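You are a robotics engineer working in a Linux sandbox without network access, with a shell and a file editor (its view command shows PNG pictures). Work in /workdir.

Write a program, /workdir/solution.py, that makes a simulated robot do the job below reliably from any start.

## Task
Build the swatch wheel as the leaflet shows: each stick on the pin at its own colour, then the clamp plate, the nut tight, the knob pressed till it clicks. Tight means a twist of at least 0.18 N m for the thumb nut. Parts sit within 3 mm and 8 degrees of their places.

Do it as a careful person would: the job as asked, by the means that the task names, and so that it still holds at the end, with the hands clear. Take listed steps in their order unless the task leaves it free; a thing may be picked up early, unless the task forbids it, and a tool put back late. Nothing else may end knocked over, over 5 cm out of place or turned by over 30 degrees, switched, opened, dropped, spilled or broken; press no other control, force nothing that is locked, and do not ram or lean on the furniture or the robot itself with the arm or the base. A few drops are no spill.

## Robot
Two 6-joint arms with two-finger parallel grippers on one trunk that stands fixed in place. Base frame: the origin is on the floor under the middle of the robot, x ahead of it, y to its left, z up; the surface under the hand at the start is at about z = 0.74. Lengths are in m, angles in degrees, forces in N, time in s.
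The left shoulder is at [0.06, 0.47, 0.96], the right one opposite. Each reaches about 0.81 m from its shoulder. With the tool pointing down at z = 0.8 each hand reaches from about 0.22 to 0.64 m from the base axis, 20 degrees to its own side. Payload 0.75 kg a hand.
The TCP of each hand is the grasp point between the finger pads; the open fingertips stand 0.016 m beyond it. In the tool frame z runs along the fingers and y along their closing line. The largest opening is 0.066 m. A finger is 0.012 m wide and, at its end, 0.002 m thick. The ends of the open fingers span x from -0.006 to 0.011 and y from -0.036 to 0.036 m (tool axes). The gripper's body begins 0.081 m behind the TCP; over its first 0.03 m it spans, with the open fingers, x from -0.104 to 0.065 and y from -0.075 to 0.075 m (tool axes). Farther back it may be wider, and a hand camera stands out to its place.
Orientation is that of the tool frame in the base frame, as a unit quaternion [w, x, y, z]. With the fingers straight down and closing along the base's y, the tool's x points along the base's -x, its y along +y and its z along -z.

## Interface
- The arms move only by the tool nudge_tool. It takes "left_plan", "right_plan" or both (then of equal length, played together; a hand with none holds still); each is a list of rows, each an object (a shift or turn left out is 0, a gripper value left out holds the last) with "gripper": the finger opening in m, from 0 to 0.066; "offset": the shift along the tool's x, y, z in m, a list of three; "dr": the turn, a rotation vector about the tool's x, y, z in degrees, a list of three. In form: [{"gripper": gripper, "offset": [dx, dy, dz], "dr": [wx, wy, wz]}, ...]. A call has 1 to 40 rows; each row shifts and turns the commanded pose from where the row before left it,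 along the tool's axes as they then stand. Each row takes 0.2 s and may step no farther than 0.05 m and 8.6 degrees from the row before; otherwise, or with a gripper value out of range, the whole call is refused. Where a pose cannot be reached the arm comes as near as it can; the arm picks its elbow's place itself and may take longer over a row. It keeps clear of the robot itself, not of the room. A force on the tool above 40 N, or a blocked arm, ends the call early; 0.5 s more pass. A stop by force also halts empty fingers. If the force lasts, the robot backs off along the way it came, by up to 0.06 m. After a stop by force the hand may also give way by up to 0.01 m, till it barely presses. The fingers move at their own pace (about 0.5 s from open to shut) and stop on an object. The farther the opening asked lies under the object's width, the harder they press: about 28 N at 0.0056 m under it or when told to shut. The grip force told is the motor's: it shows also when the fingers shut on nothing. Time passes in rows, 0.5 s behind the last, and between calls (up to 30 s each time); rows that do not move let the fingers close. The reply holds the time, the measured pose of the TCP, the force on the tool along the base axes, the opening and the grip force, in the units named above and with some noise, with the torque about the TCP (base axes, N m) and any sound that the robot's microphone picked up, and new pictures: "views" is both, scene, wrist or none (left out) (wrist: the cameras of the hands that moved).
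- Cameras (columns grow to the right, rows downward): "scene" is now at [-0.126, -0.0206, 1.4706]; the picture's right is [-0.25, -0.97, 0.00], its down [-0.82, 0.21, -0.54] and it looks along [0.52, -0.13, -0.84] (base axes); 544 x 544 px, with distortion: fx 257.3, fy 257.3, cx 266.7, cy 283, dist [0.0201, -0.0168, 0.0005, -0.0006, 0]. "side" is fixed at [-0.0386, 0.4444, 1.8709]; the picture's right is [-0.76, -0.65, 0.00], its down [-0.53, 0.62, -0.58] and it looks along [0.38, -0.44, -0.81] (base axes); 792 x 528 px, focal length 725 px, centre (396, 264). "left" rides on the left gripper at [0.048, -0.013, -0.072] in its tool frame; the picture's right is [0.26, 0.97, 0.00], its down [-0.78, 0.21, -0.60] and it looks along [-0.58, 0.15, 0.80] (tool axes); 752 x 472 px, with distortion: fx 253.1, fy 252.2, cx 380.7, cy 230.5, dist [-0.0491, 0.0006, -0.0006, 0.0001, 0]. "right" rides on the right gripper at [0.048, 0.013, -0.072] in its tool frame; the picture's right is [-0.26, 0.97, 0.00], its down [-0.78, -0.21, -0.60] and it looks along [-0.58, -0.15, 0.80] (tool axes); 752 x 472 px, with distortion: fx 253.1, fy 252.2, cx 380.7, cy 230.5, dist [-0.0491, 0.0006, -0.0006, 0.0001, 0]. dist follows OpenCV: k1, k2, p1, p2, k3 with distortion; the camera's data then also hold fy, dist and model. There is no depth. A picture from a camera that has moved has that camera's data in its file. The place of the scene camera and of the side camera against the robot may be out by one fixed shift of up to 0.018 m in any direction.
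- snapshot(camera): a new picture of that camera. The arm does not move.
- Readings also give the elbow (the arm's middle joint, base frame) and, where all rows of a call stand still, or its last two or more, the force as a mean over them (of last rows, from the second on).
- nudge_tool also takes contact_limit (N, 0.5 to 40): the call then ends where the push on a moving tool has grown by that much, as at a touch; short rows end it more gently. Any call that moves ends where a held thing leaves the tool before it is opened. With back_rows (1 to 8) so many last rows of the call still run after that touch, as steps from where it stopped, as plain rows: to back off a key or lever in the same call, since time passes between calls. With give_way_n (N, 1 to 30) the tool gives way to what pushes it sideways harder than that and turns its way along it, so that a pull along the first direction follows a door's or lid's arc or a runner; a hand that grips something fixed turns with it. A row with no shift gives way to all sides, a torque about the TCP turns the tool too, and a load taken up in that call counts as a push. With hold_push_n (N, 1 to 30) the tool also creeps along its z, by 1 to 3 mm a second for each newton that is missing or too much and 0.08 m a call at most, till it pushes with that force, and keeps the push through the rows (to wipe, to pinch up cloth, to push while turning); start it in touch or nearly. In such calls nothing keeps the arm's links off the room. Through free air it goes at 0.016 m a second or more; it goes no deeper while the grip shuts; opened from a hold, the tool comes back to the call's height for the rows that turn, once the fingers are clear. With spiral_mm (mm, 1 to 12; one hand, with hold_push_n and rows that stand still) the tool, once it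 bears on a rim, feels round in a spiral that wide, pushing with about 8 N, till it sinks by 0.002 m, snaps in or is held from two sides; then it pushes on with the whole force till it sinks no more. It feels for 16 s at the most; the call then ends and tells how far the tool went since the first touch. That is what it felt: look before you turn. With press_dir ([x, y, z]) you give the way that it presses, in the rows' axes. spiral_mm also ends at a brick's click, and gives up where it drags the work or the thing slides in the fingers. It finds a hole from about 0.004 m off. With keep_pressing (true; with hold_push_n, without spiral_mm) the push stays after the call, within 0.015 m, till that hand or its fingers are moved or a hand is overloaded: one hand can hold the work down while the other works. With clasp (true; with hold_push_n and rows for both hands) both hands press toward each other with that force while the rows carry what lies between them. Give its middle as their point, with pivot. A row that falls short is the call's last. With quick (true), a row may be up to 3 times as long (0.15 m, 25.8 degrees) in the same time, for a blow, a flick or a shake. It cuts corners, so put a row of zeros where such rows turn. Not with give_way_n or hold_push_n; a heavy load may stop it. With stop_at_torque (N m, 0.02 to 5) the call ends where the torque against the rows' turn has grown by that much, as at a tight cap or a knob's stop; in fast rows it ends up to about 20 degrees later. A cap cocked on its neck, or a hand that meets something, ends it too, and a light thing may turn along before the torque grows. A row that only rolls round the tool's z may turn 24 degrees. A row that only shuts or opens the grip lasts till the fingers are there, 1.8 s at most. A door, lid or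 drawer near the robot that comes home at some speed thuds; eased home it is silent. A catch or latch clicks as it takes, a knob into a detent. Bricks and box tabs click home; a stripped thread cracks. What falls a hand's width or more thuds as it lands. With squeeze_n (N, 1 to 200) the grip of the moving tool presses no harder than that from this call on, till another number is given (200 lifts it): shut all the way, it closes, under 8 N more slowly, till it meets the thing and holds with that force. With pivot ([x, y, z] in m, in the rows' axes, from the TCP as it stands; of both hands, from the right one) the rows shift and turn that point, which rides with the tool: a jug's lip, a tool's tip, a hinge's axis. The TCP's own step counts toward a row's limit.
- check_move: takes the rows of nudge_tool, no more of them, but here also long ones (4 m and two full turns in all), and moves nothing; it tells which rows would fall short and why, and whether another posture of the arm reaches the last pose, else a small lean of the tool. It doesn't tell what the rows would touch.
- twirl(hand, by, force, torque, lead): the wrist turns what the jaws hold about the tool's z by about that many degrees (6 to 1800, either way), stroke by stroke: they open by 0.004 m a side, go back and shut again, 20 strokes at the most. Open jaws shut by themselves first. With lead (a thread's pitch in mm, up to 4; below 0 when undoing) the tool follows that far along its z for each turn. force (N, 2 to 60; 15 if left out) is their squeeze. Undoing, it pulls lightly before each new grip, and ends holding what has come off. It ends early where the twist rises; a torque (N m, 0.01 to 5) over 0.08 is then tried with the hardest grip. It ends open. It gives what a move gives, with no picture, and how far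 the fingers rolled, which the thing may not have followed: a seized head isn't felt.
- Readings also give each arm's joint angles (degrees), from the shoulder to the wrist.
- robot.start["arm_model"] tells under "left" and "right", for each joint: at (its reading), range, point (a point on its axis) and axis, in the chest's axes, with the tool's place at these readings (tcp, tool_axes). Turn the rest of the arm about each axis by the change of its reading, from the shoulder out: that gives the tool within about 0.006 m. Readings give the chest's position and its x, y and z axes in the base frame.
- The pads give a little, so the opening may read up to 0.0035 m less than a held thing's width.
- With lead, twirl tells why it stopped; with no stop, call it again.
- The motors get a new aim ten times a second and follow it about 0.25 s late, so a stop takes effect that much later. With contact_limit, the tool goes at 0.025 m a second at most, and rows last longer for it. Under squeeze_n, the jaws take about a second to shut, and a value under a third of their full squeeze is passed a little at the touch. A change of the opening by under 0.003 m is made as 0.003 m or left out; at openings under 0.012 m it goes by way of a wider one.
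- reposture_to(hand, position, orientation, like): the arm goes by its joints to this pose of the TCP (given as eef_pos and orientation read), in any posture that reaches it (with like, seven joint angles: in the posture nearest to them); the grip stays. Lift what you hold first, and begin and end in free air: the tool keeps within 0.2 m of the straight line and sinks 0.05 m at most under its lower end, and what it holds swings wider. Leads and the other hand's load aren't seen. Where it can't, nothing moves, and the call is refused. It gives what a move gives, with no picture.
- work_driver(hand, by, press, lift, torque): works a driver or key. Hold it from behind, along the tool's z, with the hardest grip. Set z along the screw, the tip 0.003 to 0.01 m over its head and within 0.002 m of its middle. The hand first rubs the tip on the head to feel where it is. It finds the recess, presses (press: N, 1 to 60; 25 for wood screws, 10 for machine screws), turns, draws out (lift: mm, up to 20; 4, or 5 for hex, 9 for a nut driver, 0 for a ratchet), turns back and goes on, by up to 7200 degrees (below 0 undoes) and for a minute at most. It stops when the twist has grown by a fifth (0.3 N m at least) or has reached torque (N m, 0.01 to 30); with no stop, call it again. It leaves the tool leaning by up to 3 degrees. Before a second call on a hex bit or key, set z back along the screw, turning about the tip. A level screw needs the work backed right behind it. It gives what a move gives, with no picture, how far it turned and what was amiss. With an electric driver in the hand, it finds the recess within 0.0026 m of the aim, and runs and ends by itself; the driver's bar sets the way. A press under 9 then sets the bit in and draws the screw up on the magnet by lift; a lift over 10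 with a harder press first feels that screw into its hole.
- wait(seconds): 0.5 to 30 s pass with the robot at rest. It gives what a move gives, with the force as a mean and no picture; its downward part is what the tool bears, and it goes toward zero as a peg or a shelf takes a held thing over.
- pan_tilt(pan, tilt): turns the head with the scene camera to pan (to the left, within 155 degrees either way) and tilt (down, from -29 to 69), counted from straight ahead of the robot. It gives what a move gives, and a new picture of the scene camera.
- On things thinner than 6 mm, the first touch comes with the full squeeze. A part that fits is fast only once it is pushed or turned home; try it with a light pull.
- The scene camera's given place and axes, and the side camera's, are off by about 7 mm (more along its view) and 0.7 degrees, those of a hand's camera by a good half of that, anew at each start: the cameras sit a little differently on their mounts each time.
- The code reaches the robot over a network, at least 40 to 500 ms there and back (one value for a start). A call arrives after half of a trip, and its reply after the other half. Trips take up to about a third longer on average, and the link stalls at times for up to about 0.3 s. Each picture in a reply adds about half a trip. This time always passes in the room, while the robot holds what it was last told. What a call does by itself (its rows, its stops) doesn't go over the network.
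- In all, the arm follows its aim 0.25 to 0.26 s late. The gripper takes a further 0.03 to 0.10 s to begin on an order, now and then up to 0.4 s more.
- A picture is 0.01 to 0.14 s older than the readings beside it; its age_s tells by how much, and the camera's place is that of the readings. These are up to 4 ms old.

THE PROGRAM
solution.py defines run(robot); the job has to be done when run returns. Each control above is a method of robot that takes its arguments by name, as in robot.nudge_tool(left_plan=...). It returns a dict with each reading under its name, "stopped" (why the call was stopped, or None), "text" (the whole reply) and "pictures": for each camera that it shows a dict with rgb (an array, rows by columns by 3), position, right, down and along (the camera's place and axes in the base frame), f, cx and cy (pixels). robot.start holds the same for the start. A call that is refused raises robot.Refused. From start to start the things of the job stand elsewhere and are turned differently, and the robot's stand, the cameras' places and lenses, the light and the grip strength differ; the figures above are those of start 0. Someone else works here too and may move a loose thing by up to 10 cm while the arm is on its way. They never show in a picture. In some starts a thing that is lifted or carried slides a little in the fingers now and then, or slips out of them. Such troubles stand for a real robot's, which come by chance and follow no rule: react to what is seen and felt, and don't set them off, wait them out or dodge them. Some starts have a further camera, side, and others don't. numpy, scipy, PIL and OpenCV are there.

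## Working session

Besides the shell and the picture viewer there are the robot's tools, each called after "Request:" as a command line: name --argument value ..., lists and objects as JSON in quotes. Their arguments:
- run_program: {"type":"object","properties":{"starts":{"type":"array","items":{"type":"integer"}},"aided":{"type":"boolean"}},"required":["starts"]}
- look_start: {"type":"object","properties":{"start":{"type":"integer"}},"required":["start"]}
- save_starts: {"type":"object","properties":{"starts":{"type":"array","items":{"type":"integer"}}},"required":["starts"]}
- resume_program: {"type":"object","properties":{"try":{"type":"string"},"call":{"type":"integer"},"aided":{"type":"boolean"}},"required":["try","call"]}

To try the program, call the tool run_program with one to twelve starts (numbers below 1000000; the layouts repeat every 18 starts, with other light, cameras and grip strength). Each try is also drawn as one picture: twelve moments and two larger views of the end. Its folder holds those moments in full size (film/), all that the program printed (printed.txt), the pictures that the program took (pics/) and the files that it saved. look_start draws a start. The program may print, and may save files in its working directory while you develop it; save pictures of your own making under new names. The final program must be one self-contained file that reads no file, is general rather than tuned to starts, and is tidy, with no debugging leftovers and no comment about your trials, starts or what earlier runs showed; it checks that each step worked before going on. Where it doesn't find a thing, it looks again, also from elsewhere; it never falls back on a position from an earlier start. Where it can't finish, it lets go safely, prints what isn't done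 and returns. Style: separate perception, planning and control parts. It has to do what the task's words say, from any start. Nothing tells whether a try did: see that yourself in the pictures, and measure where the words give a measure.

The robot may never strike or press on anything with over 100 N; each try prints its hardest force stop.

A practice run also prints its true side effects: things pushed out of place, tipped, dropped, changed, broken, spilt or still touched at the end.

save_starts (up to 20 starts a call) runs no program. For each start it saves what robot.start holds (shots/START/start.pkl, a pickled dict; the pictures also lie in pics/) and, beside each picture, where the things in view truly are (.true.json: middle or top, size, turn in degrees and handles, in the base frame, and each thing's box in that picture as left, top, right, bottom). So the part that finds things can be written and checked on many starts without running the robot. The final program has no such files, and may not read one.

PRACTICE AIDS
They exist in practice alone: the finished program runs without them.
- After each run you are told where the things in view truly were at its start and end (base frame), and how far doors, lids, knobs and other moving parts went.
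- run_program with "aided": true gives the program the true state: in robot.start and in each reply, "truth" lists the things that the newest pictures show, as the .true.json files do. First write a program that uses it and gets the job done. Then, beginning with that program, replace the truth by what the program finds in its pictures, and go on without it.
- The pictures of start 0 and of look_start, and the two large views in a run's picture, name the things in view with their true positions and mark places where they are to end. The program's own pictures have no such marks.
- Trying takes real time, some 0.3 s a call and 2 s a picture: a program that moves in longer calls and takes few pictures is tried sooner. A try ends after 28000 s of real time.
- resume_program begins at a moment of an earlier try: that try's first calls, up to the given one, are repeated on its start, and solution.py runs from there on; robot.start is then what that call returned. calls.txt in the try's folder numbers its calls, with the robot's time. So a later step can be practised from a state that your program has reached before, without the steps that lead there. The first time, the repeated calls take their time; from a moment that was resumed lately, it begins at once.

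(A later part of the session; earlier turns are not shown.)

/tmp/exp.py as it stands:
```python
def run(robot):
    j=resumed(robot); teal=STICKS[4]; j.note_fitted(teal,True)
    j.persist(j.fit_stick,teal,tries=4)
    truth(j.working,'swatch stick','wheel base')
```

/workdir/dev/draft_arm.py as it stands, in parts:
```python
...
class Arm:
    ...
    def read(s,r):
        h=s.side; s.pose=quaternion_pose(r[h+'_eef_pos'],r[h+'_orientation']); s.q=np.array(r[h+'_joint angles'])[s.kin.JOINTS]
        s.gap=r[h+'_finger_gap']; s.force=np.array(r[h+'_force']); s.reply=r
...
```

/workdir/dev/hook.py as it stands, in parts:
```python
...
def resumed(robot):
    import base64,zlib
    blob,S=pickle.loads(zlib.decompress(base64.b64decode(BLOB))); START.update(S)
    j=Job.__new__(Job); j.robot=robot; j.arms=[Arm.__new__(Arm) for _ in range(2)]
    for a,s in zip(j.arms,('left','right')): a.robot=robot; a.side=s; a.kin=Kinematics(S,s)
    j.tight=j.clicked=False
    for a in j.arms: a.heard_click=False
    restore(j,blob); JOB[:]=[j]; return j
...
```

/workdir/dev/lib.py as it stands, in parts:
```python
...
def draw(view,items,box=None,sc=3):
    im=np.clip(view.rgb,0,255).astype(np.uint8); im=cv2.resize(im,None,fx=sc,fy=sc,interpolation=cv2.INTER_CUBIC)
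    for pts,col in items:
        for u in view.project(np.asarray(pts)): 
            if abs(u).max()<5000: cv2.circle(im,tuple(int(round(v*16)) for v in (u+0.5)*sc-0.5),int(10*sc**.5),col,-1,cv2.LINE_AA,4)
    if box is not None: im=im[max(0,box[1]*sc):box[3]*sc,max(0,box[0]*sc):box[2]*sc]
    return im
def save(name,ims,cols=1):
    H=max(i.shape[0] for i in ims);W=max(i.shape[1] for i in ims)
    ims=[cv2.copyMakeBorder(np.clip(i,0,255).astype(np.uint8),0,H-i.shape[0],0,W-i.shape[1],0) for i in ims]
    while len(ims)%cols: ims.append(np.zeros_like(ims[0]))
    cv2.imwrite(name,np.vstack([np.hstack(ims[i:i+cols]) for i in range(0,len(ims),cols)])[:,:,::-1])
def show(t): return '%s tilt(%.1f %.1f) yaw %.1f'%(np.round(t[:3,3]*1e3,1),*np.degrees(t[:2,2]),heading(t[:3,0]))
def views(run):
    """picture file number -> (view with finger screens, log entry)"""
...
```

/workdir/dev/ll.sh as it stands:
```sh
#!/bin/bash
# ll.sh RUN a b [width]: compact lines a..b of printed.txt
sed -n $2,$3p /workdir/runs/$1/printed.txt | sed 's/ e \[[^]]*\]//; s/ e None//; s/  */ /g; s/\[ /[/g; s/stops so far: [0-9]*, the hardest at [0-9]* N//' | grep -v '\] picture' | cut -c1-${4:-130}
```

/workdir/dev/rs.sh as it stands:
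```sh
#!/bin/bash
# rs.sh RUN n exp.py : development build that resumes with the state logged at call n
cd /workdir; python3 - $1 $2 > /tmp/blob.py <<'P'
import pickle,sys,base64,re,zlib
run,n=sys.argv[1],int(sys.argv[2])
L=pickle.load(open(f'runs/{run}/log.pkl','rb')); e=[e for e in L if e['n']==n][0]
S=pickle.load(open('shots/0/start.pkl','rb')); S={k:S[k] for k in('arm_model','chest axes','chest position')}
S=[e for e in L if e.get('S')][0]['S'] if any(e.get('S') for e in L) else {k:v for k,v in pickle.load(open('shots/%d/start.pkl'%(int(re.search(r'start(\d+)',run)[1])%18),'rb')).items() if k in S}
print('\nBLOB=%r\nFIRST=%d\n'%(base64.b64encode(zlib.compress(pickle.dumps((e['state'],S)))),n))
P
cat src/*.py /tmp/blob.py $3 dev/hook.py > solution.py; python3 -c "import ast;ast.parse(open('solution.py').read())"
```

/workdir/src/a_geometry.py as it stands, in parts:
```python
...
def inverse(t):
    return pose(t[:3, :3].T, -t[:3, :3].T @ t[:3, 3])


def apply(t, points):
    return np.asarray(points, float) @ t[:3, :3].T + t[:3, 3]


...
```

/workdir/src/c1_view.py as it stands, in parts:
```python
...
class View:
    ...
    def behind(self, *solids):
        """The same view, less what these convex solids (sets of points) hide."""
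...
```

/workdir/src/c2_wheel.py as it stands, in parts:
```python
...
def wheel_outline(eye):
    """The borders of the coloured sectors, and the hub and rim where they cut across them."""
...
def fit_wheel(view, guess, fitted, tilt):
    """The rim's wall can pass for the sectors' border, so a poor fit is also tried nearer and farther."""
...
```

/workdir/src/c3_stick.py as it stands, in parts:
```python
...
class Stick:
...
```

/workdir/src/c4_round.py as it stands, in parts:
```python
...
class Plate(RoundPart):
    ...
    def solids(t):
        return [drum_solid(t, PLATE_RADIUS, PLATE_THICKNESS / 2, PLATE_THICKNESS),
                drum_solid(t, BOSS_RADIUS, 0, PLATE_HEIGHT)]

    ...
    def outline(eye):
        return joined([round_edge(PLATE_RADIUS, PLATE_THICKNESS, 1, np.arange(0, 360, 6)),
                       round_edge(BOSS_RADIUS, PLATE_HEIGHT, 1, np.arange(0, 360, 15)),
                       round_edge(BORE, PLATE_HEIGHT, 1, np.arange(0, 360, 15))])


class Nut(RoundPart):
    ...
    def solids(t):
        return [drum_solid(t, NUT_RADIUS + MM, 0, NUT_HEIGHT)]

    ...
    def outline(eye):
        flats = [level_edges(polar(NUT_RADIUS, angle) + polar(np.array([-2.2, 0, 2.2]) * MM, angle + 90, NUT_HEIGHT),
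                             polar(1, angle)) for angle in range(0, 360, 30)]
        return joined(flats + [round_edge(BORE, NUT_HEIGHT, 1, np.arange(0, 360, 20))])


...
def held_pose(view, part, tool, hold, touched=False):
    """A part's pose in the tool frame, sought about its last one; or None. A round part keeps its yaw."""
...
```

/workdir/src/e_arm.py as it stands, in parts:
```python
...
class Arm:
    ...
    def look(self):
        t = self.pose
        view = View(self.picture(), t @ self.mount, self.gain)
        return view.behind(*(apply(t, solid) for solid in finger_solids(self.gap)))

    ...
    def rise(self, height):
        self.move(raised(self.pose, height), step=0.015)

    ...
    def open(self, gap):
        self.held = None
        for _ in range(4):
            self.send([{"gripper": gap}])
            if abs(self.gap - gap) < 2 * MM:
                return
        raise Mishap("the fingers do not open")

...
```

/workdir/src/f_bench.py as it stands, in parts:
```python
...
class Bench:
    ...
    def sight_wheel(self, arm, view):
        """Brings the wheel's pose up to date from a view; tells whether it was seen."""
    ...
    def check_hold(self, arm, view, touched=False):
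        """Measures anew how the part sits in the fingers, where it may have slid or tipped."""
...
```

View /workdir/v/y2.png

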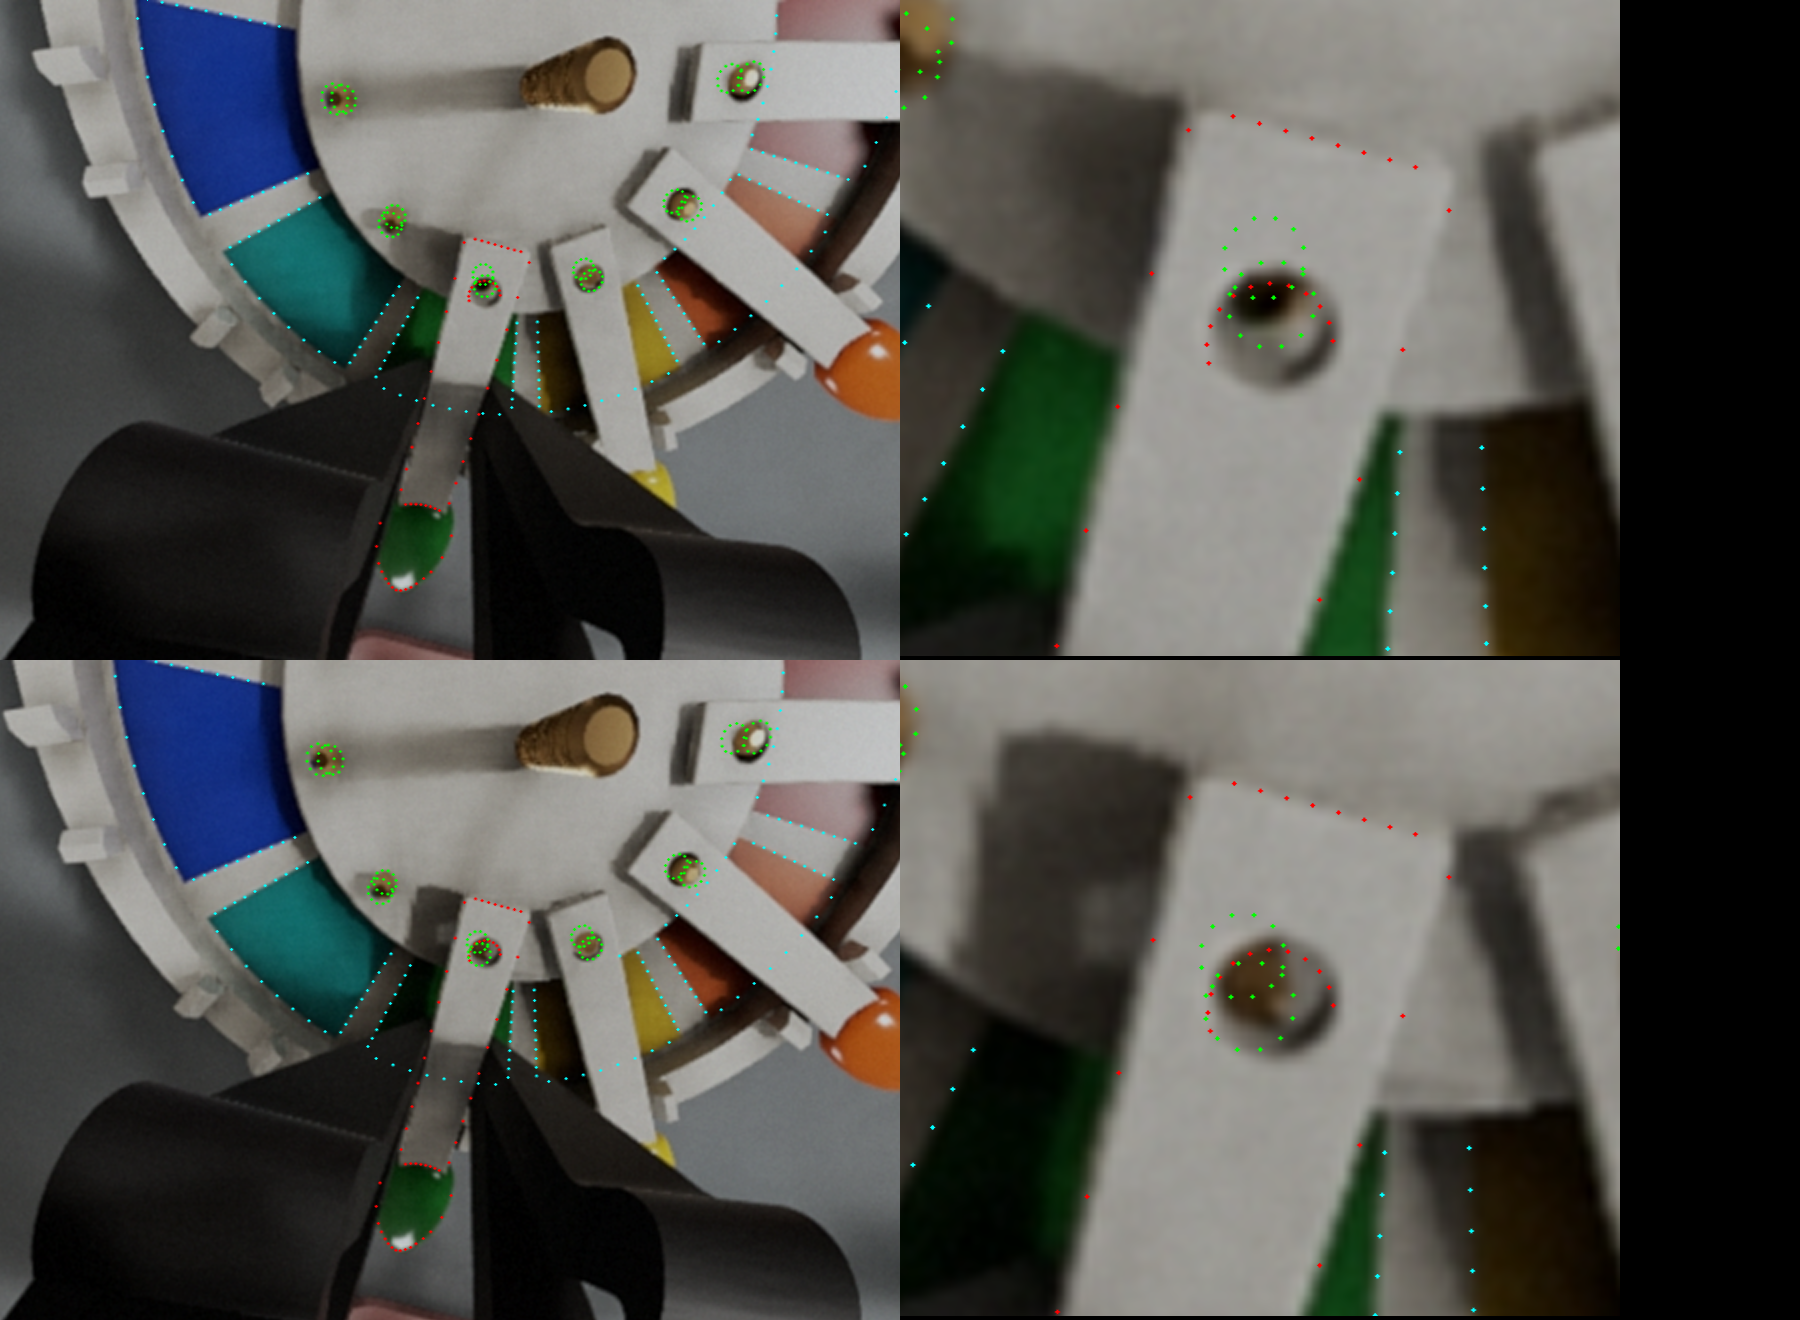

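```bash
cd /workdir && export OMP_NUM_THREADS=1 && cat > dev/y3.py <<'E'
import re,glob,sys,numpy as np,collections
C="red orange yellow green teal blue purple pink brown black".split()
def vec(s): return np.array([float(x) for x in re.search(r'-> \[([^\]]*)\]',s)[1].split()])
S=[]
for f in sorted(sum([glob.glob(f'runs/{p}_*/printed.txt') for p in sys.argv[1:]],[])):
    cur=None; first=None; taking=False
    for l in open(f):
        if l.startswith('# fit_stick'): col=l.split()[2]
        if l.startswith('# take'): taking=True
        if l.startswith('# thread_pin'): cur=dict(run=f.split('/')[1],col=col,tries=[],first=first,holds=[]); S.append(cur)
        elif l.startswith('#'): cur=None
        if 'held_pose' in l and 'None' not in l:
            h=np.r_[vec(l),float(re.search(r'tilt\((\S+)',l)[1])]
            if taking: first=h; taking=False
            if cur is not None: cur['holds'].append(h)
        if 'find_wheel' in l and 'None' not in l: yaw=float(re.search(r'yaw (\S+)',l)[1])
        if cur is not None and 'offset' in l:
            o=vec(l); a=np.radians(yaw-36*C.index(col)); cur['tries'].append([o[0]*np.cos(a)+o[1]*np.sin(a),-o[0]*np.sin(a)+o[1]*np.cos(a),o[2]])
print(sorted(collections.Counter(len(s['tries'])-1 for s in S).items()))
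ok=np.array([s['tries'][-1] for s in S if len(s['tries'])>1 and s['tries'][-1][2]<-3.2]); print('on pin: mean',ok.mean(0).round(2),'sd',ok.std(0).round(2))
bad=np.array([t for s in S for t in s['tries'][1:-1] if s['run']!='029_start90']); print('missed: mean',bad.mean(0).round(2),'sd',bad.std(0).round(2))
F=np.array([s['first'] for s in S if s['first'] is not None]); print('first hold z pct',np.percentile(F[:,2],[0,1,5,25,50,75,95,100]).round(1))
for s in S:
    if len(s['tries'])>4 and s['run']!='029_start90': print(s['run'],s['col'],'first',s['first'][[0,2,3]],'then',s['holds'][0][[0,2,3]],'end',s['holds'][-1][[0,2,3]],' '.join('(%.1f %.1f %.1f)'%tuple(t) for t in s['tries'][1:]))
E
python3 dev/y3.py 027 028 029
```

```text
[(-1, 5), (0, 5), (1, 306), (2, 21), (3, 5), (5, 6), (6, 2), (7, 1), (9, 7)]
on pin: mean [ 0.22 -0.01 -5.63] sd [0.48 0.46 0.94]
missed: mean [ 0.02 -0.22 -1.43] sd [1.78 1.23 1.36]
first hold z pct [ 4.1  4.1  6.5  9.3 10.3 11.3 12.4 22.1]
027_start63 orange first [27.8  9.1 -0.6] then [25.5 13.1  2.1] end [25.1 11.4 -2.4] (-2.0 1.3 -2.5) (-1.9 0.7 -2.5) (-1.6 0.8 -2.6) (-1.1 -0.7 -2.8) (1.6 1.4 -4.4)
027_start66 green first [30.7 19.8 18.8] then [30.8 19.2 18.3] end [30.7 16.7 14. ] (-0.1 0.7 -2.3) (-0.1 0.5 -2.3) (-0.2 0.2 -0.8) (-4.3 -3.9 -1.4) (0.3 0.7 -4.4)
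028_start28 blue first [25.6 12.3  0.4] then [24.1 13.6  1.2] end [ 23.5   8.4 -13. ] (-2.1 0.8 -1.0) (-1.4 1.1 -1.4) (-2.8 0.6 -1.8) (-0.5 -1.0 -2.2) (1.1 1.5 -3.4)
028_start28 purple first [27.9  6.3 -6.4] then [28.   5.5 -7.3] end [ 25.2  -1.4 -23.6] (-0.3 0.2 -3.1) (0.6 1.0 0.6) (2.6 -2.8 2.1) (4.3 -2.0 1.6) (0.5 1.1 -4.3)
028_start70 yellow first [28.1  5.4 -9.1] then [28.2  5.4 -9.1] end [ 23.9  -5.4 -34.3] (1.1 -0.2 -0.1) (0.2 0.1 -0.7) (0.8 0.2 0.7) (3.7 -0.0 0.8) (-0.6 0.8 -5.2)
028_start72 purple first [28.4  9.8 -0. ] then [28.4  9.3 -0.3] end [ 26.2   1.3 -18.4] (1.1 0.7 -0.4) (4.2 0.7 0.2) (1.2 0.4 -1.3) (4.7 1.3 0.1) (2.3 1.4 0.1) (2.1 -0.4 -0.8) (0.6 0.5 -4.6)
028_start72 black first [28.4  6.4 -6.8] then [28.6  4.9 -8.4] end [ 25.6  -4.6 -29.7] (3.4 -1.4 2.8) (4.3 -2.7 2.8) (0.2 -1.7 -1.0) (-1.1 0.3 -0.2) (2.5 -3.4 -0.1) (1.7 -1.0 -3.5)
028_start75 pink first [29.7  8.  -0.5] then [28.9 10.8  1.6] end [ 25.4   0.4 -22.9] (0.3 -0.4 -2.7) (-1.1 0.0 -1.7) (-1.3 -0.5 -1.8) (0.0 0.1 -2.3) (-1.7 0.2 -5.3)
029_start83 red first [25.2 12.1 -0.9] then [25.4 12.3 -0.7] end [ 24.4   8.9 -10.2] (0.3 0.6 -1.8) (-0.5 2.5 -0.8) (-0.7 2.5 -0.9) (0.7 0.5 -2.1) (-1.3 1.7 -1.3) (1.3 -0.4 -5.9)
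029_start96 green first [27.3 10.5  0.2] then [26.3 11.9  0.7] end [ 23.8   4.3 -19.1] (-0.4 -1.4 -1.5) (-0.6 -1.4 -1.7) (-0.3 -1.6 -1.9) (0.1 -1.5 -1.7) (-0.4 -0.6 -2.2) (0.8 -2.0 -2.3) (0.0 -1.3 -2.1) (-0.4 -0.7 -2.9) (0.4 -0.1 -3.1)
```

```bash
cd /workdir && dev/ll.sh 029_start96 376 415 120
```

```text
# take left green
 [240 408] l repost [353.8 22.3 877.2] q [55 43 60 4 80 81] F [-8.6, 12.4, -0.4] g 65.8 0 tw 0.02
 [241 410] l 7 [354.6 24.2 841. ] q [55 45 63 4 75 81] F [2.0, -1.7, 3.5] g 65.8 0 tw -0.06
 find_wheel True -> [300.2 -1. 783.4] tilt(-0.0 0.1) yaw 135.8 s0.87 n182
 stick_at_seat green -> None
 find green [329.1 8.1 791.6] -> [326.1 11.2 784.5] tilt(0.9 0.8) yaw 29.3 s0.99 n75
 [243 414] l 8 [349.4 24.9 814.6] q [58 46 68 -5 68 86] F [-3.6, 5.7, 1.8] g 35.7 0 tw -0.04
 [244 416] l 5 [348.9 24.1 801.1] q [58 47 68 -5 67 86] F [0.7, -1.7, 3.2] g 25.9 0 tw -0.01
 [245 417] l 3 [348.8 24.1 795.8] q [58 48 68 -5 66 86] F [0.9, -1.7, 3.7] g 25.9 0 tw 0.01
 [246 418] l 1 [348.5 24.3 794.7] q [58 47 68 -5 66 87] F [3.5, -4.3, 5.1] g 8.4 33 tw -0.01
 [247 420] l 4 [348.2 24. 821.8] q [59 45 67 -5 70 86] F [0.6, 0.1, -5.0] g 8.4 33 tw -0.01
 held_pose green False -> None
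 held_pose green False -> None
 find_wheel True -> [300.9 -1.6 785.1] tilt(0.1 0.1) yaw 136.0 s0.94 n133
# thread_pin left
 [250 424] l 8 [352.6 25.6 806.7] q [58 47 68 -6 68 85] F [-0.3, 0.1, 3.0] g 8.4 33 tw -0.09
 held_pose green False -> [23.4 1.2 6.5] tilt(-6.8 0.0) yaw -179.1
 find_wheel True -> [301.2 -1.2 785.4] tilt(-0.0 0.0) yaw 136.0 s0.94 n117
 offset left -> [1.9 2. 6.9]
 [252 428] l 8 [348.8 22.7 806.1] q [61 47 68 -12 67 92] F [0.8, -1.8, 3.2] g 8.4 33 tw -0.04
 [253 430] l 7 [349. 22.8 805.6] q [61 47 68 -12 67 91] F [1.0, -1.6, 3.6] g 8.4 33 tw -0.05
 [254 432] l 7 [350.6 23.8 806.2] q [61 47 68 -12 67 91] F [1.2, -1.3, 3.8] g 8.4 33 tw -0.05
 [255 435] l 7 [349.2 24.9 803.4] q [61 47 69 -12 67 91] F [-3.7, 9.3, 1.9] g 8.4 33 tw -0.04
 [256 437] l 7 [350.2 23.2 807.2] q [61 47 68 -12 67 91] F [1.9, -0.6, 3.2] g 8.4 33 tw -0.03
 [257 438] l 3 [349.4 22.9 798.4] q [61 47 69 -12 66 91] F [-0.7, 1.1, 3.3] g 8.4 33 tw -0.01
 [258 440] l 2 [349.4 22.7 797.9] q [61 47 68 -12 66 91] F [0.5, -1.3, 5.1] g 8.4 33 tw -0.01
 [259 441] l 2 [349.5 22.4 797.3] q [61 48 68 -12 66 91] F [-1.2, -0.2, 5.7] g 8.4 33 tw -0.02
 held_pose green True -> [22.6 1.4 6.2] tilt(-8.1 -0.1) yaw -179.2
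 find_wheel True -> None
# locate_wheel left
 [261 446] l 5 [348.4 21.5 872.2] q [61 42 64 -11 76 89] F [0.1, 0.1, -6.0] g 8.4 34 tw -0.00
 [262 448] l repost [307.8 -12.2 913.2] q [64 42 55 -4 85 -1] F [-7.9, 15.6, -1.9] g 8.4 33 tw 0.02
 find_wheel False -> [304.3 -2.2 783.2] tilt(-0.1 -0.3) yaw 137.0 s0.95 n239
Trying again: the wheel has moved
```

```bash
cd /workdir && cat > dev/x96b.py <<'E'

def run(robot):
    j=resumed(robot); arm=j.working
    v=arm.look(); j.check_hold(arm,v,True); j.sight_wheel(arm,v)
    arm.rise(0.01); v=arm.look(); j.check_hold(arm,v); j.sight_wheel(arm,v)
    arm.rise(0.03); v=arm.look(); j.check_hold(arm,v); j.sight_wheel(arm,v)
E
dev/rs.sh 029_start96 259 dev/x96b.py
```

```text
(no output)
```

Request:
resume_program --try "029_start96" --call 259 --aided true

```text
start 96: the program ran to its end; ended at 448 s after 5 calls; force stops 0; side effects: swatch green is still touched; picture: runs/032_start96/film.png
truly, at the start (base frame, m): swatch wheel base middle [0.572, -0.036, 0.784], turned 63.0 degrees; swatch stick middle [0.495, -0.31, 0.759], turned 180.0 degrees; swatch stick middle [0.49, 0.24, 0.759], turned -160.0 degrees; swatch stick middle [0.495, -0.24, 0.759], turned 180.0 degrees; swatch stick middle [0.514, 0.174, 0.759], turned -160.0 degrees; swatch stick middle [0.495, -0.38, 0.759], turned 180.0 degrees; swatch stick middle [0.478, 0.273, 0.759], turned -160.0 degrees; swatch stick middle [0.495, -0.275, 0.759], turned 180.0 degrees; swatch stick middle [0.526, 0.142, 0.759], turned -160.0 degrees; swatch stick middle [0.495, -0.345, 0.759], turned 180.0 degrees; swatch stick middle [0.502, 0.207, 0.759], turned -160.0 degrees; clamp plate middle [0.6, 0.243, 0.756], turned -70.0 degrees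; thumb nut middle [0.6, -0.27, 0.752], turned -90.0 degrees; gem knob middle [0.525, -0.449, 0.752], turned -110.0 degrees; right swatch board middle [0.545, -0.31, 0.748], turned -90.0 degrees; left swatch board middle [0.548, 0.224, 0.748], turned -70.0 degrees
truly, at the end (base frame, m): swatch wheel base middle [0.297, 0.0, 0.784], turned 48.0 degrees; swatch stick middle [0.245, 0.048, 0.786], turned 138.0 degrees; swatch stick middle [0.283, 0.068, 0.786], turned 102.0 degrees; swatch stick middle [0.326, 0.064, 0.786], turned 65.0 degrees; swatch stick middle [0.353, 0.032, 0.826], turned 30.0 degrees; swatch stick middle [0.496, -0.38, 0.759], turned 180.0 degrees; swatch stick middle [0.478, 0.273, 0.759], turned -160.0 degrees; swatch stick middle [0.496, -0.275, 0.759], turned 180.0 degrees; swatch stick middle [0.526, 0.142, 0.759], turned -160.0 degrees; swatch stick middle [0.496, -0.345, 0.759], turned 180.0 degrees; swatch stick middle [0.502, 0.207, 0.759], turned -160.0 degrees; clamp plate middle [0.6, 0.243, 0.756], turned -70.0 degrees; thumb nut middle [0.6, -0.27, 0.752], turned -90.0 degrees; gem knob middle [0.525, -0.449, 0.752], turned -110.0 degrees; right swatch board middle [0.545, -0.31, 0.748], turned -90.0 degrees; left swatch board middle [0.548, 0.224, 0.748], turned -70.0 degrees
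  [260] picture
    held_pose green True -> [22.6  1.4  6.2] tilt(-8.1 -0.0) yaw -179.3
    find_wheel True -> None
  [261 444] l 3 [348.1  23.2 803.2] e [-0.  -3.  -0.8 -0.   0.2 -0.1] q [ 61  47  68 -12  67  91] F [-0.1, -0.1, -5.3] g 8.4 33 tw -0.04
  [262] picture
    held_pose green False -> [22.1  1.3  5.9] tilt(-10.0 -0.2) yaw -179.6
    find_wheel False -> None
  [263 448] l 3 [348.3  21.6 831.4] e [-0.1 -3.1 -0.2  0.2  0.1 -0.3] q [ 61  45  67 -11  71  90] F [-1.1, 0.7, -5.7] g 8.4 33 tw -0.01
  [264] picture
    held_pose green False -> [22.4  1.   6. ] tilt(-9.8 -0.2) yaw -179.8
    find_wheel False -> [302.4  -2.5 785.2] tilt(0.0 0.0) yaw 136.1 s0.95 n124
cpu 4
```

```bash
cd /workdir && export OMP_NUM_THREADS=1 && cat > dev/y2.py <<'E'
exec(open('/workdir/dev/lib.py').read())
V=views('runs/032_start96'); ims=[]
st=Stick('green'); ks=list(V.src)
for k in ks[:2]:
    v=V[k]; e=v.e; hold=held_pose(v,st,e['pose'],e['hold']); hold=e['hold'] if hold is None else hold; t=e['pose']@hold
    f=fit_wheel(v.behind(*st.solids(t)),e['wheel'],e['fitted'],3); w=f.pose; print(show(w),f[1:])
    items=[(apply(t,st.outline(apply(inverse(t),v.eye))[0]),(255,0,0)),(apply(w,wheel_outline(apply(inverse(w),v.eye))[0]),(0,255,255))]
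    ims+= [draw(v,items,(150,0,600,330),2)]
    print([ (x['name'],x['centre'],x['yaw'],x['tilt']) for x in e['r']['truth'] if x['centre'][0]<0.4])
save('v/y2.png',ims,2)
E
python3 dev/y2.py
```

```text
[302.   -1.8 786.3] tilt(-0.2 0.4) yaw 135.9 (0.905982905982906, 106, 21.049230244542507)
[('swatch wheel base', [0.297, 0.0, 0.784], 48.0, 0), ('swatch stick', [0.245, 0.048, 0.786], 138.0, 0), ('swatch stick', [0.283, 0.068, 0.786], 102.0, 0), ('swatch stick', [0.326, 0.064, 0.786], 65.0, 0), ('swatch stick', [0.354, 0.032, 0.791], 30.0, 5)]
[301.7  -2.  785.9] tilt(-0.1 0.4) yaw 135.9 (0.936, 117, 24.194197812854043)
[('swatch wheel base', [0.297, 0.0, 0.784], 48.0, 0), ('swatch stick', [0.245, 0.048, 0.786], 138.0, 0), ('swatch stick', [0.283, 0.068, 0.786], 102.0, 0), ('swatch stick', [0.326, 0.064, 0.786], 65.0, 0), ('swatch stick', [0.353, 0.033, 0.797], 30.0, 7)]
```

View /workdir/v/y2.png

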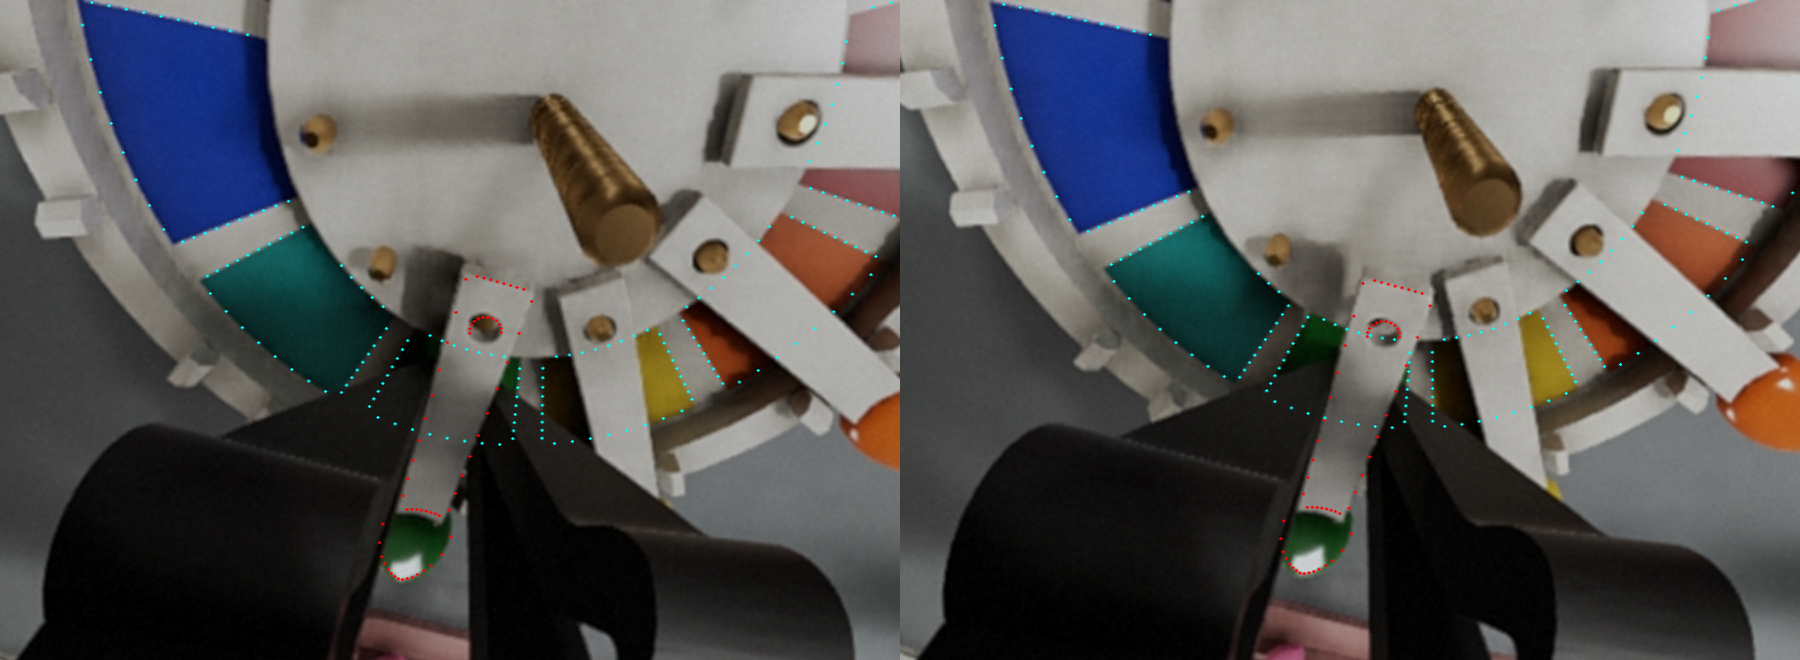

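Request:
save_starts --starts '[200,201,202,203,204,205,206,207,208,209,210,211,212,213,214,215,216,217,218,97]'

```text
shots/200: start.pkl, pics/000_scene.true.json, pics/000_right.true.json, pics/000_left.true.json, pics/000_side.true.json
shots/201: start.pkl, pics/000_scene.true.json, pics/000_right.true.json, pics/000_left.true.json, pics/000_side.true.json
shots/202: start.pkl, pics/000_scene.true.json, pics/000_right.true.json, pics/000_left.true.json, pics/000_side.true.json
shots/203: start.pkl, pics/000_scene.true.json, pics/000_right.true.json, pics/000_left.true.json, pics/000_side.true.json
shots/204: start.pkl, pics/000_scene.true.json, pics/000_right.true.json, pics/000_left.true.json, pics/000_side.true.json
shots/205: start.pkl, pics/000_scene.true.json, pics/000_right.true.json, pics/000_left.true.json, pics/000_side.true.json
shots/206: start.pkl, pics/000_scene.true.json, pics/000_right.true.json, pics/000_left.true.json, pics/000_side.true.json
shots/207: start.pkl, pics/000_scene.true.json, pics/000_right.true.json, pics/000_left.true.json, pics/000_side.true.json
shots/208: start.pkl, pics/000_scene.true.json, pics/000_right.true.json, pics/000_left.true.json, pics/000_side.true.json
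shots/209: start.pkl, pics/000_scene.true.json, pics/000_right.true.json, pics/000_left.true.json, pics/000_side.true.json
shots/210: start.pkl, pics/000_scene.true.json, pics/000_right.true.json, pics/000_left.true.json, pics/000_side.true.json
shots/211: start.pkl, pics/000_scene.true.json, pics/000_right.true.json, pics/000_left.true.json, pics/000_side.true.json
shots/212: start.pkl, pics/000_scene.true.json, pics/000_right.true.json, pics/000_left.true.json, pics/000_side.true.json
shots/213: start.pkl, pics/000_scene.true.json, pics/000_right.true.json, pics/000_left.true.json, pics/000_side.true.json
shots/214: start.pkl, pics/000_scene.true.json, pics/000_right.true.json, pics/000_left.true.json, pics/000_side.true.json
shots/215: start.pkl, pics/000_scene.true.json, pics/000_right.true.json, pics/000_left.true.json, pics/000_side.true.json
shots/216: start.pkl, pics/000_scene.true.json, pics/000_right.true.json, pics/000_left.true.json, pics/000_side.true.json
shots/217: start.pkl, pics/000_scene.true.json, pics/000_right.true.json, pics/000_left.true.json, pics/000_side.true.json
shots/218: start.pkl, pics/000_scene.true.json, pics/000_right.true.json, pics/000_left.true.json, pics/000_side.true.json
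shots/97: start.pkl, pics/000_scene.true.json, pics/000_right.true.json, pics/000_left.true.json, pics/000_side.true.json
```

```bash
cd /workdir && ls shots/200/pics; head -c 900 shots/200/pics/000_left.true.json
```

```text
000_left.json
000_left.png
000_left.true.json
000_right.json
000_right.png
000_right.true.json
000_scene.json
000_scene.png
000_scene.true.json
000_side.json
000_side.png
000_side.true.json
{"time_s": 0.0, "things": [{"name": "swatch wheel base", "centre": [0.567, 0.048, 0.784], "size": [0.158, 0.158, 0.089], "yaw": -90.0, "tilt": 0, "foot_top_z": [0.74, 0.829], "box": [194, 143, 305, 235]}, {"name": "swatch stick", "centre": [0.521, -0.208, 0.759], "size": [0.091, 0.018, 0.006], "yaw": 176.0, "tilt": 0, "foot_top_z": [0.756, 0.762], "box": [54, 79, 90, 149]}, {"name": "swatch stick", "centre": [0.513, 0.371, 0.759], "size": [0.091, 0.018, 0.006], "yaw": -168.0, "tilt": 0, "foot_top_z": [0.756, 0.762], "box": [445, 191, 467, 236]}, {"name": "swatch stick", "centre": [0.526, -0.138, 0.759], "size": [0.091, 0.018, 0.006], "yaw": 176.0, "tilt": 0, "foot_top_z": [0.756, 0.762], "box": [109, 98, 136, 162]}, {"name": "swatch stick", "centre": [0.528, 0.303, 0.759], "size": [0.091, 0.018, 0.006], "yaw": -168.0, "tilt": 0, "foot_top_z": [0.756, 0.762], "box": [407, 186, 424, 233]},
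```

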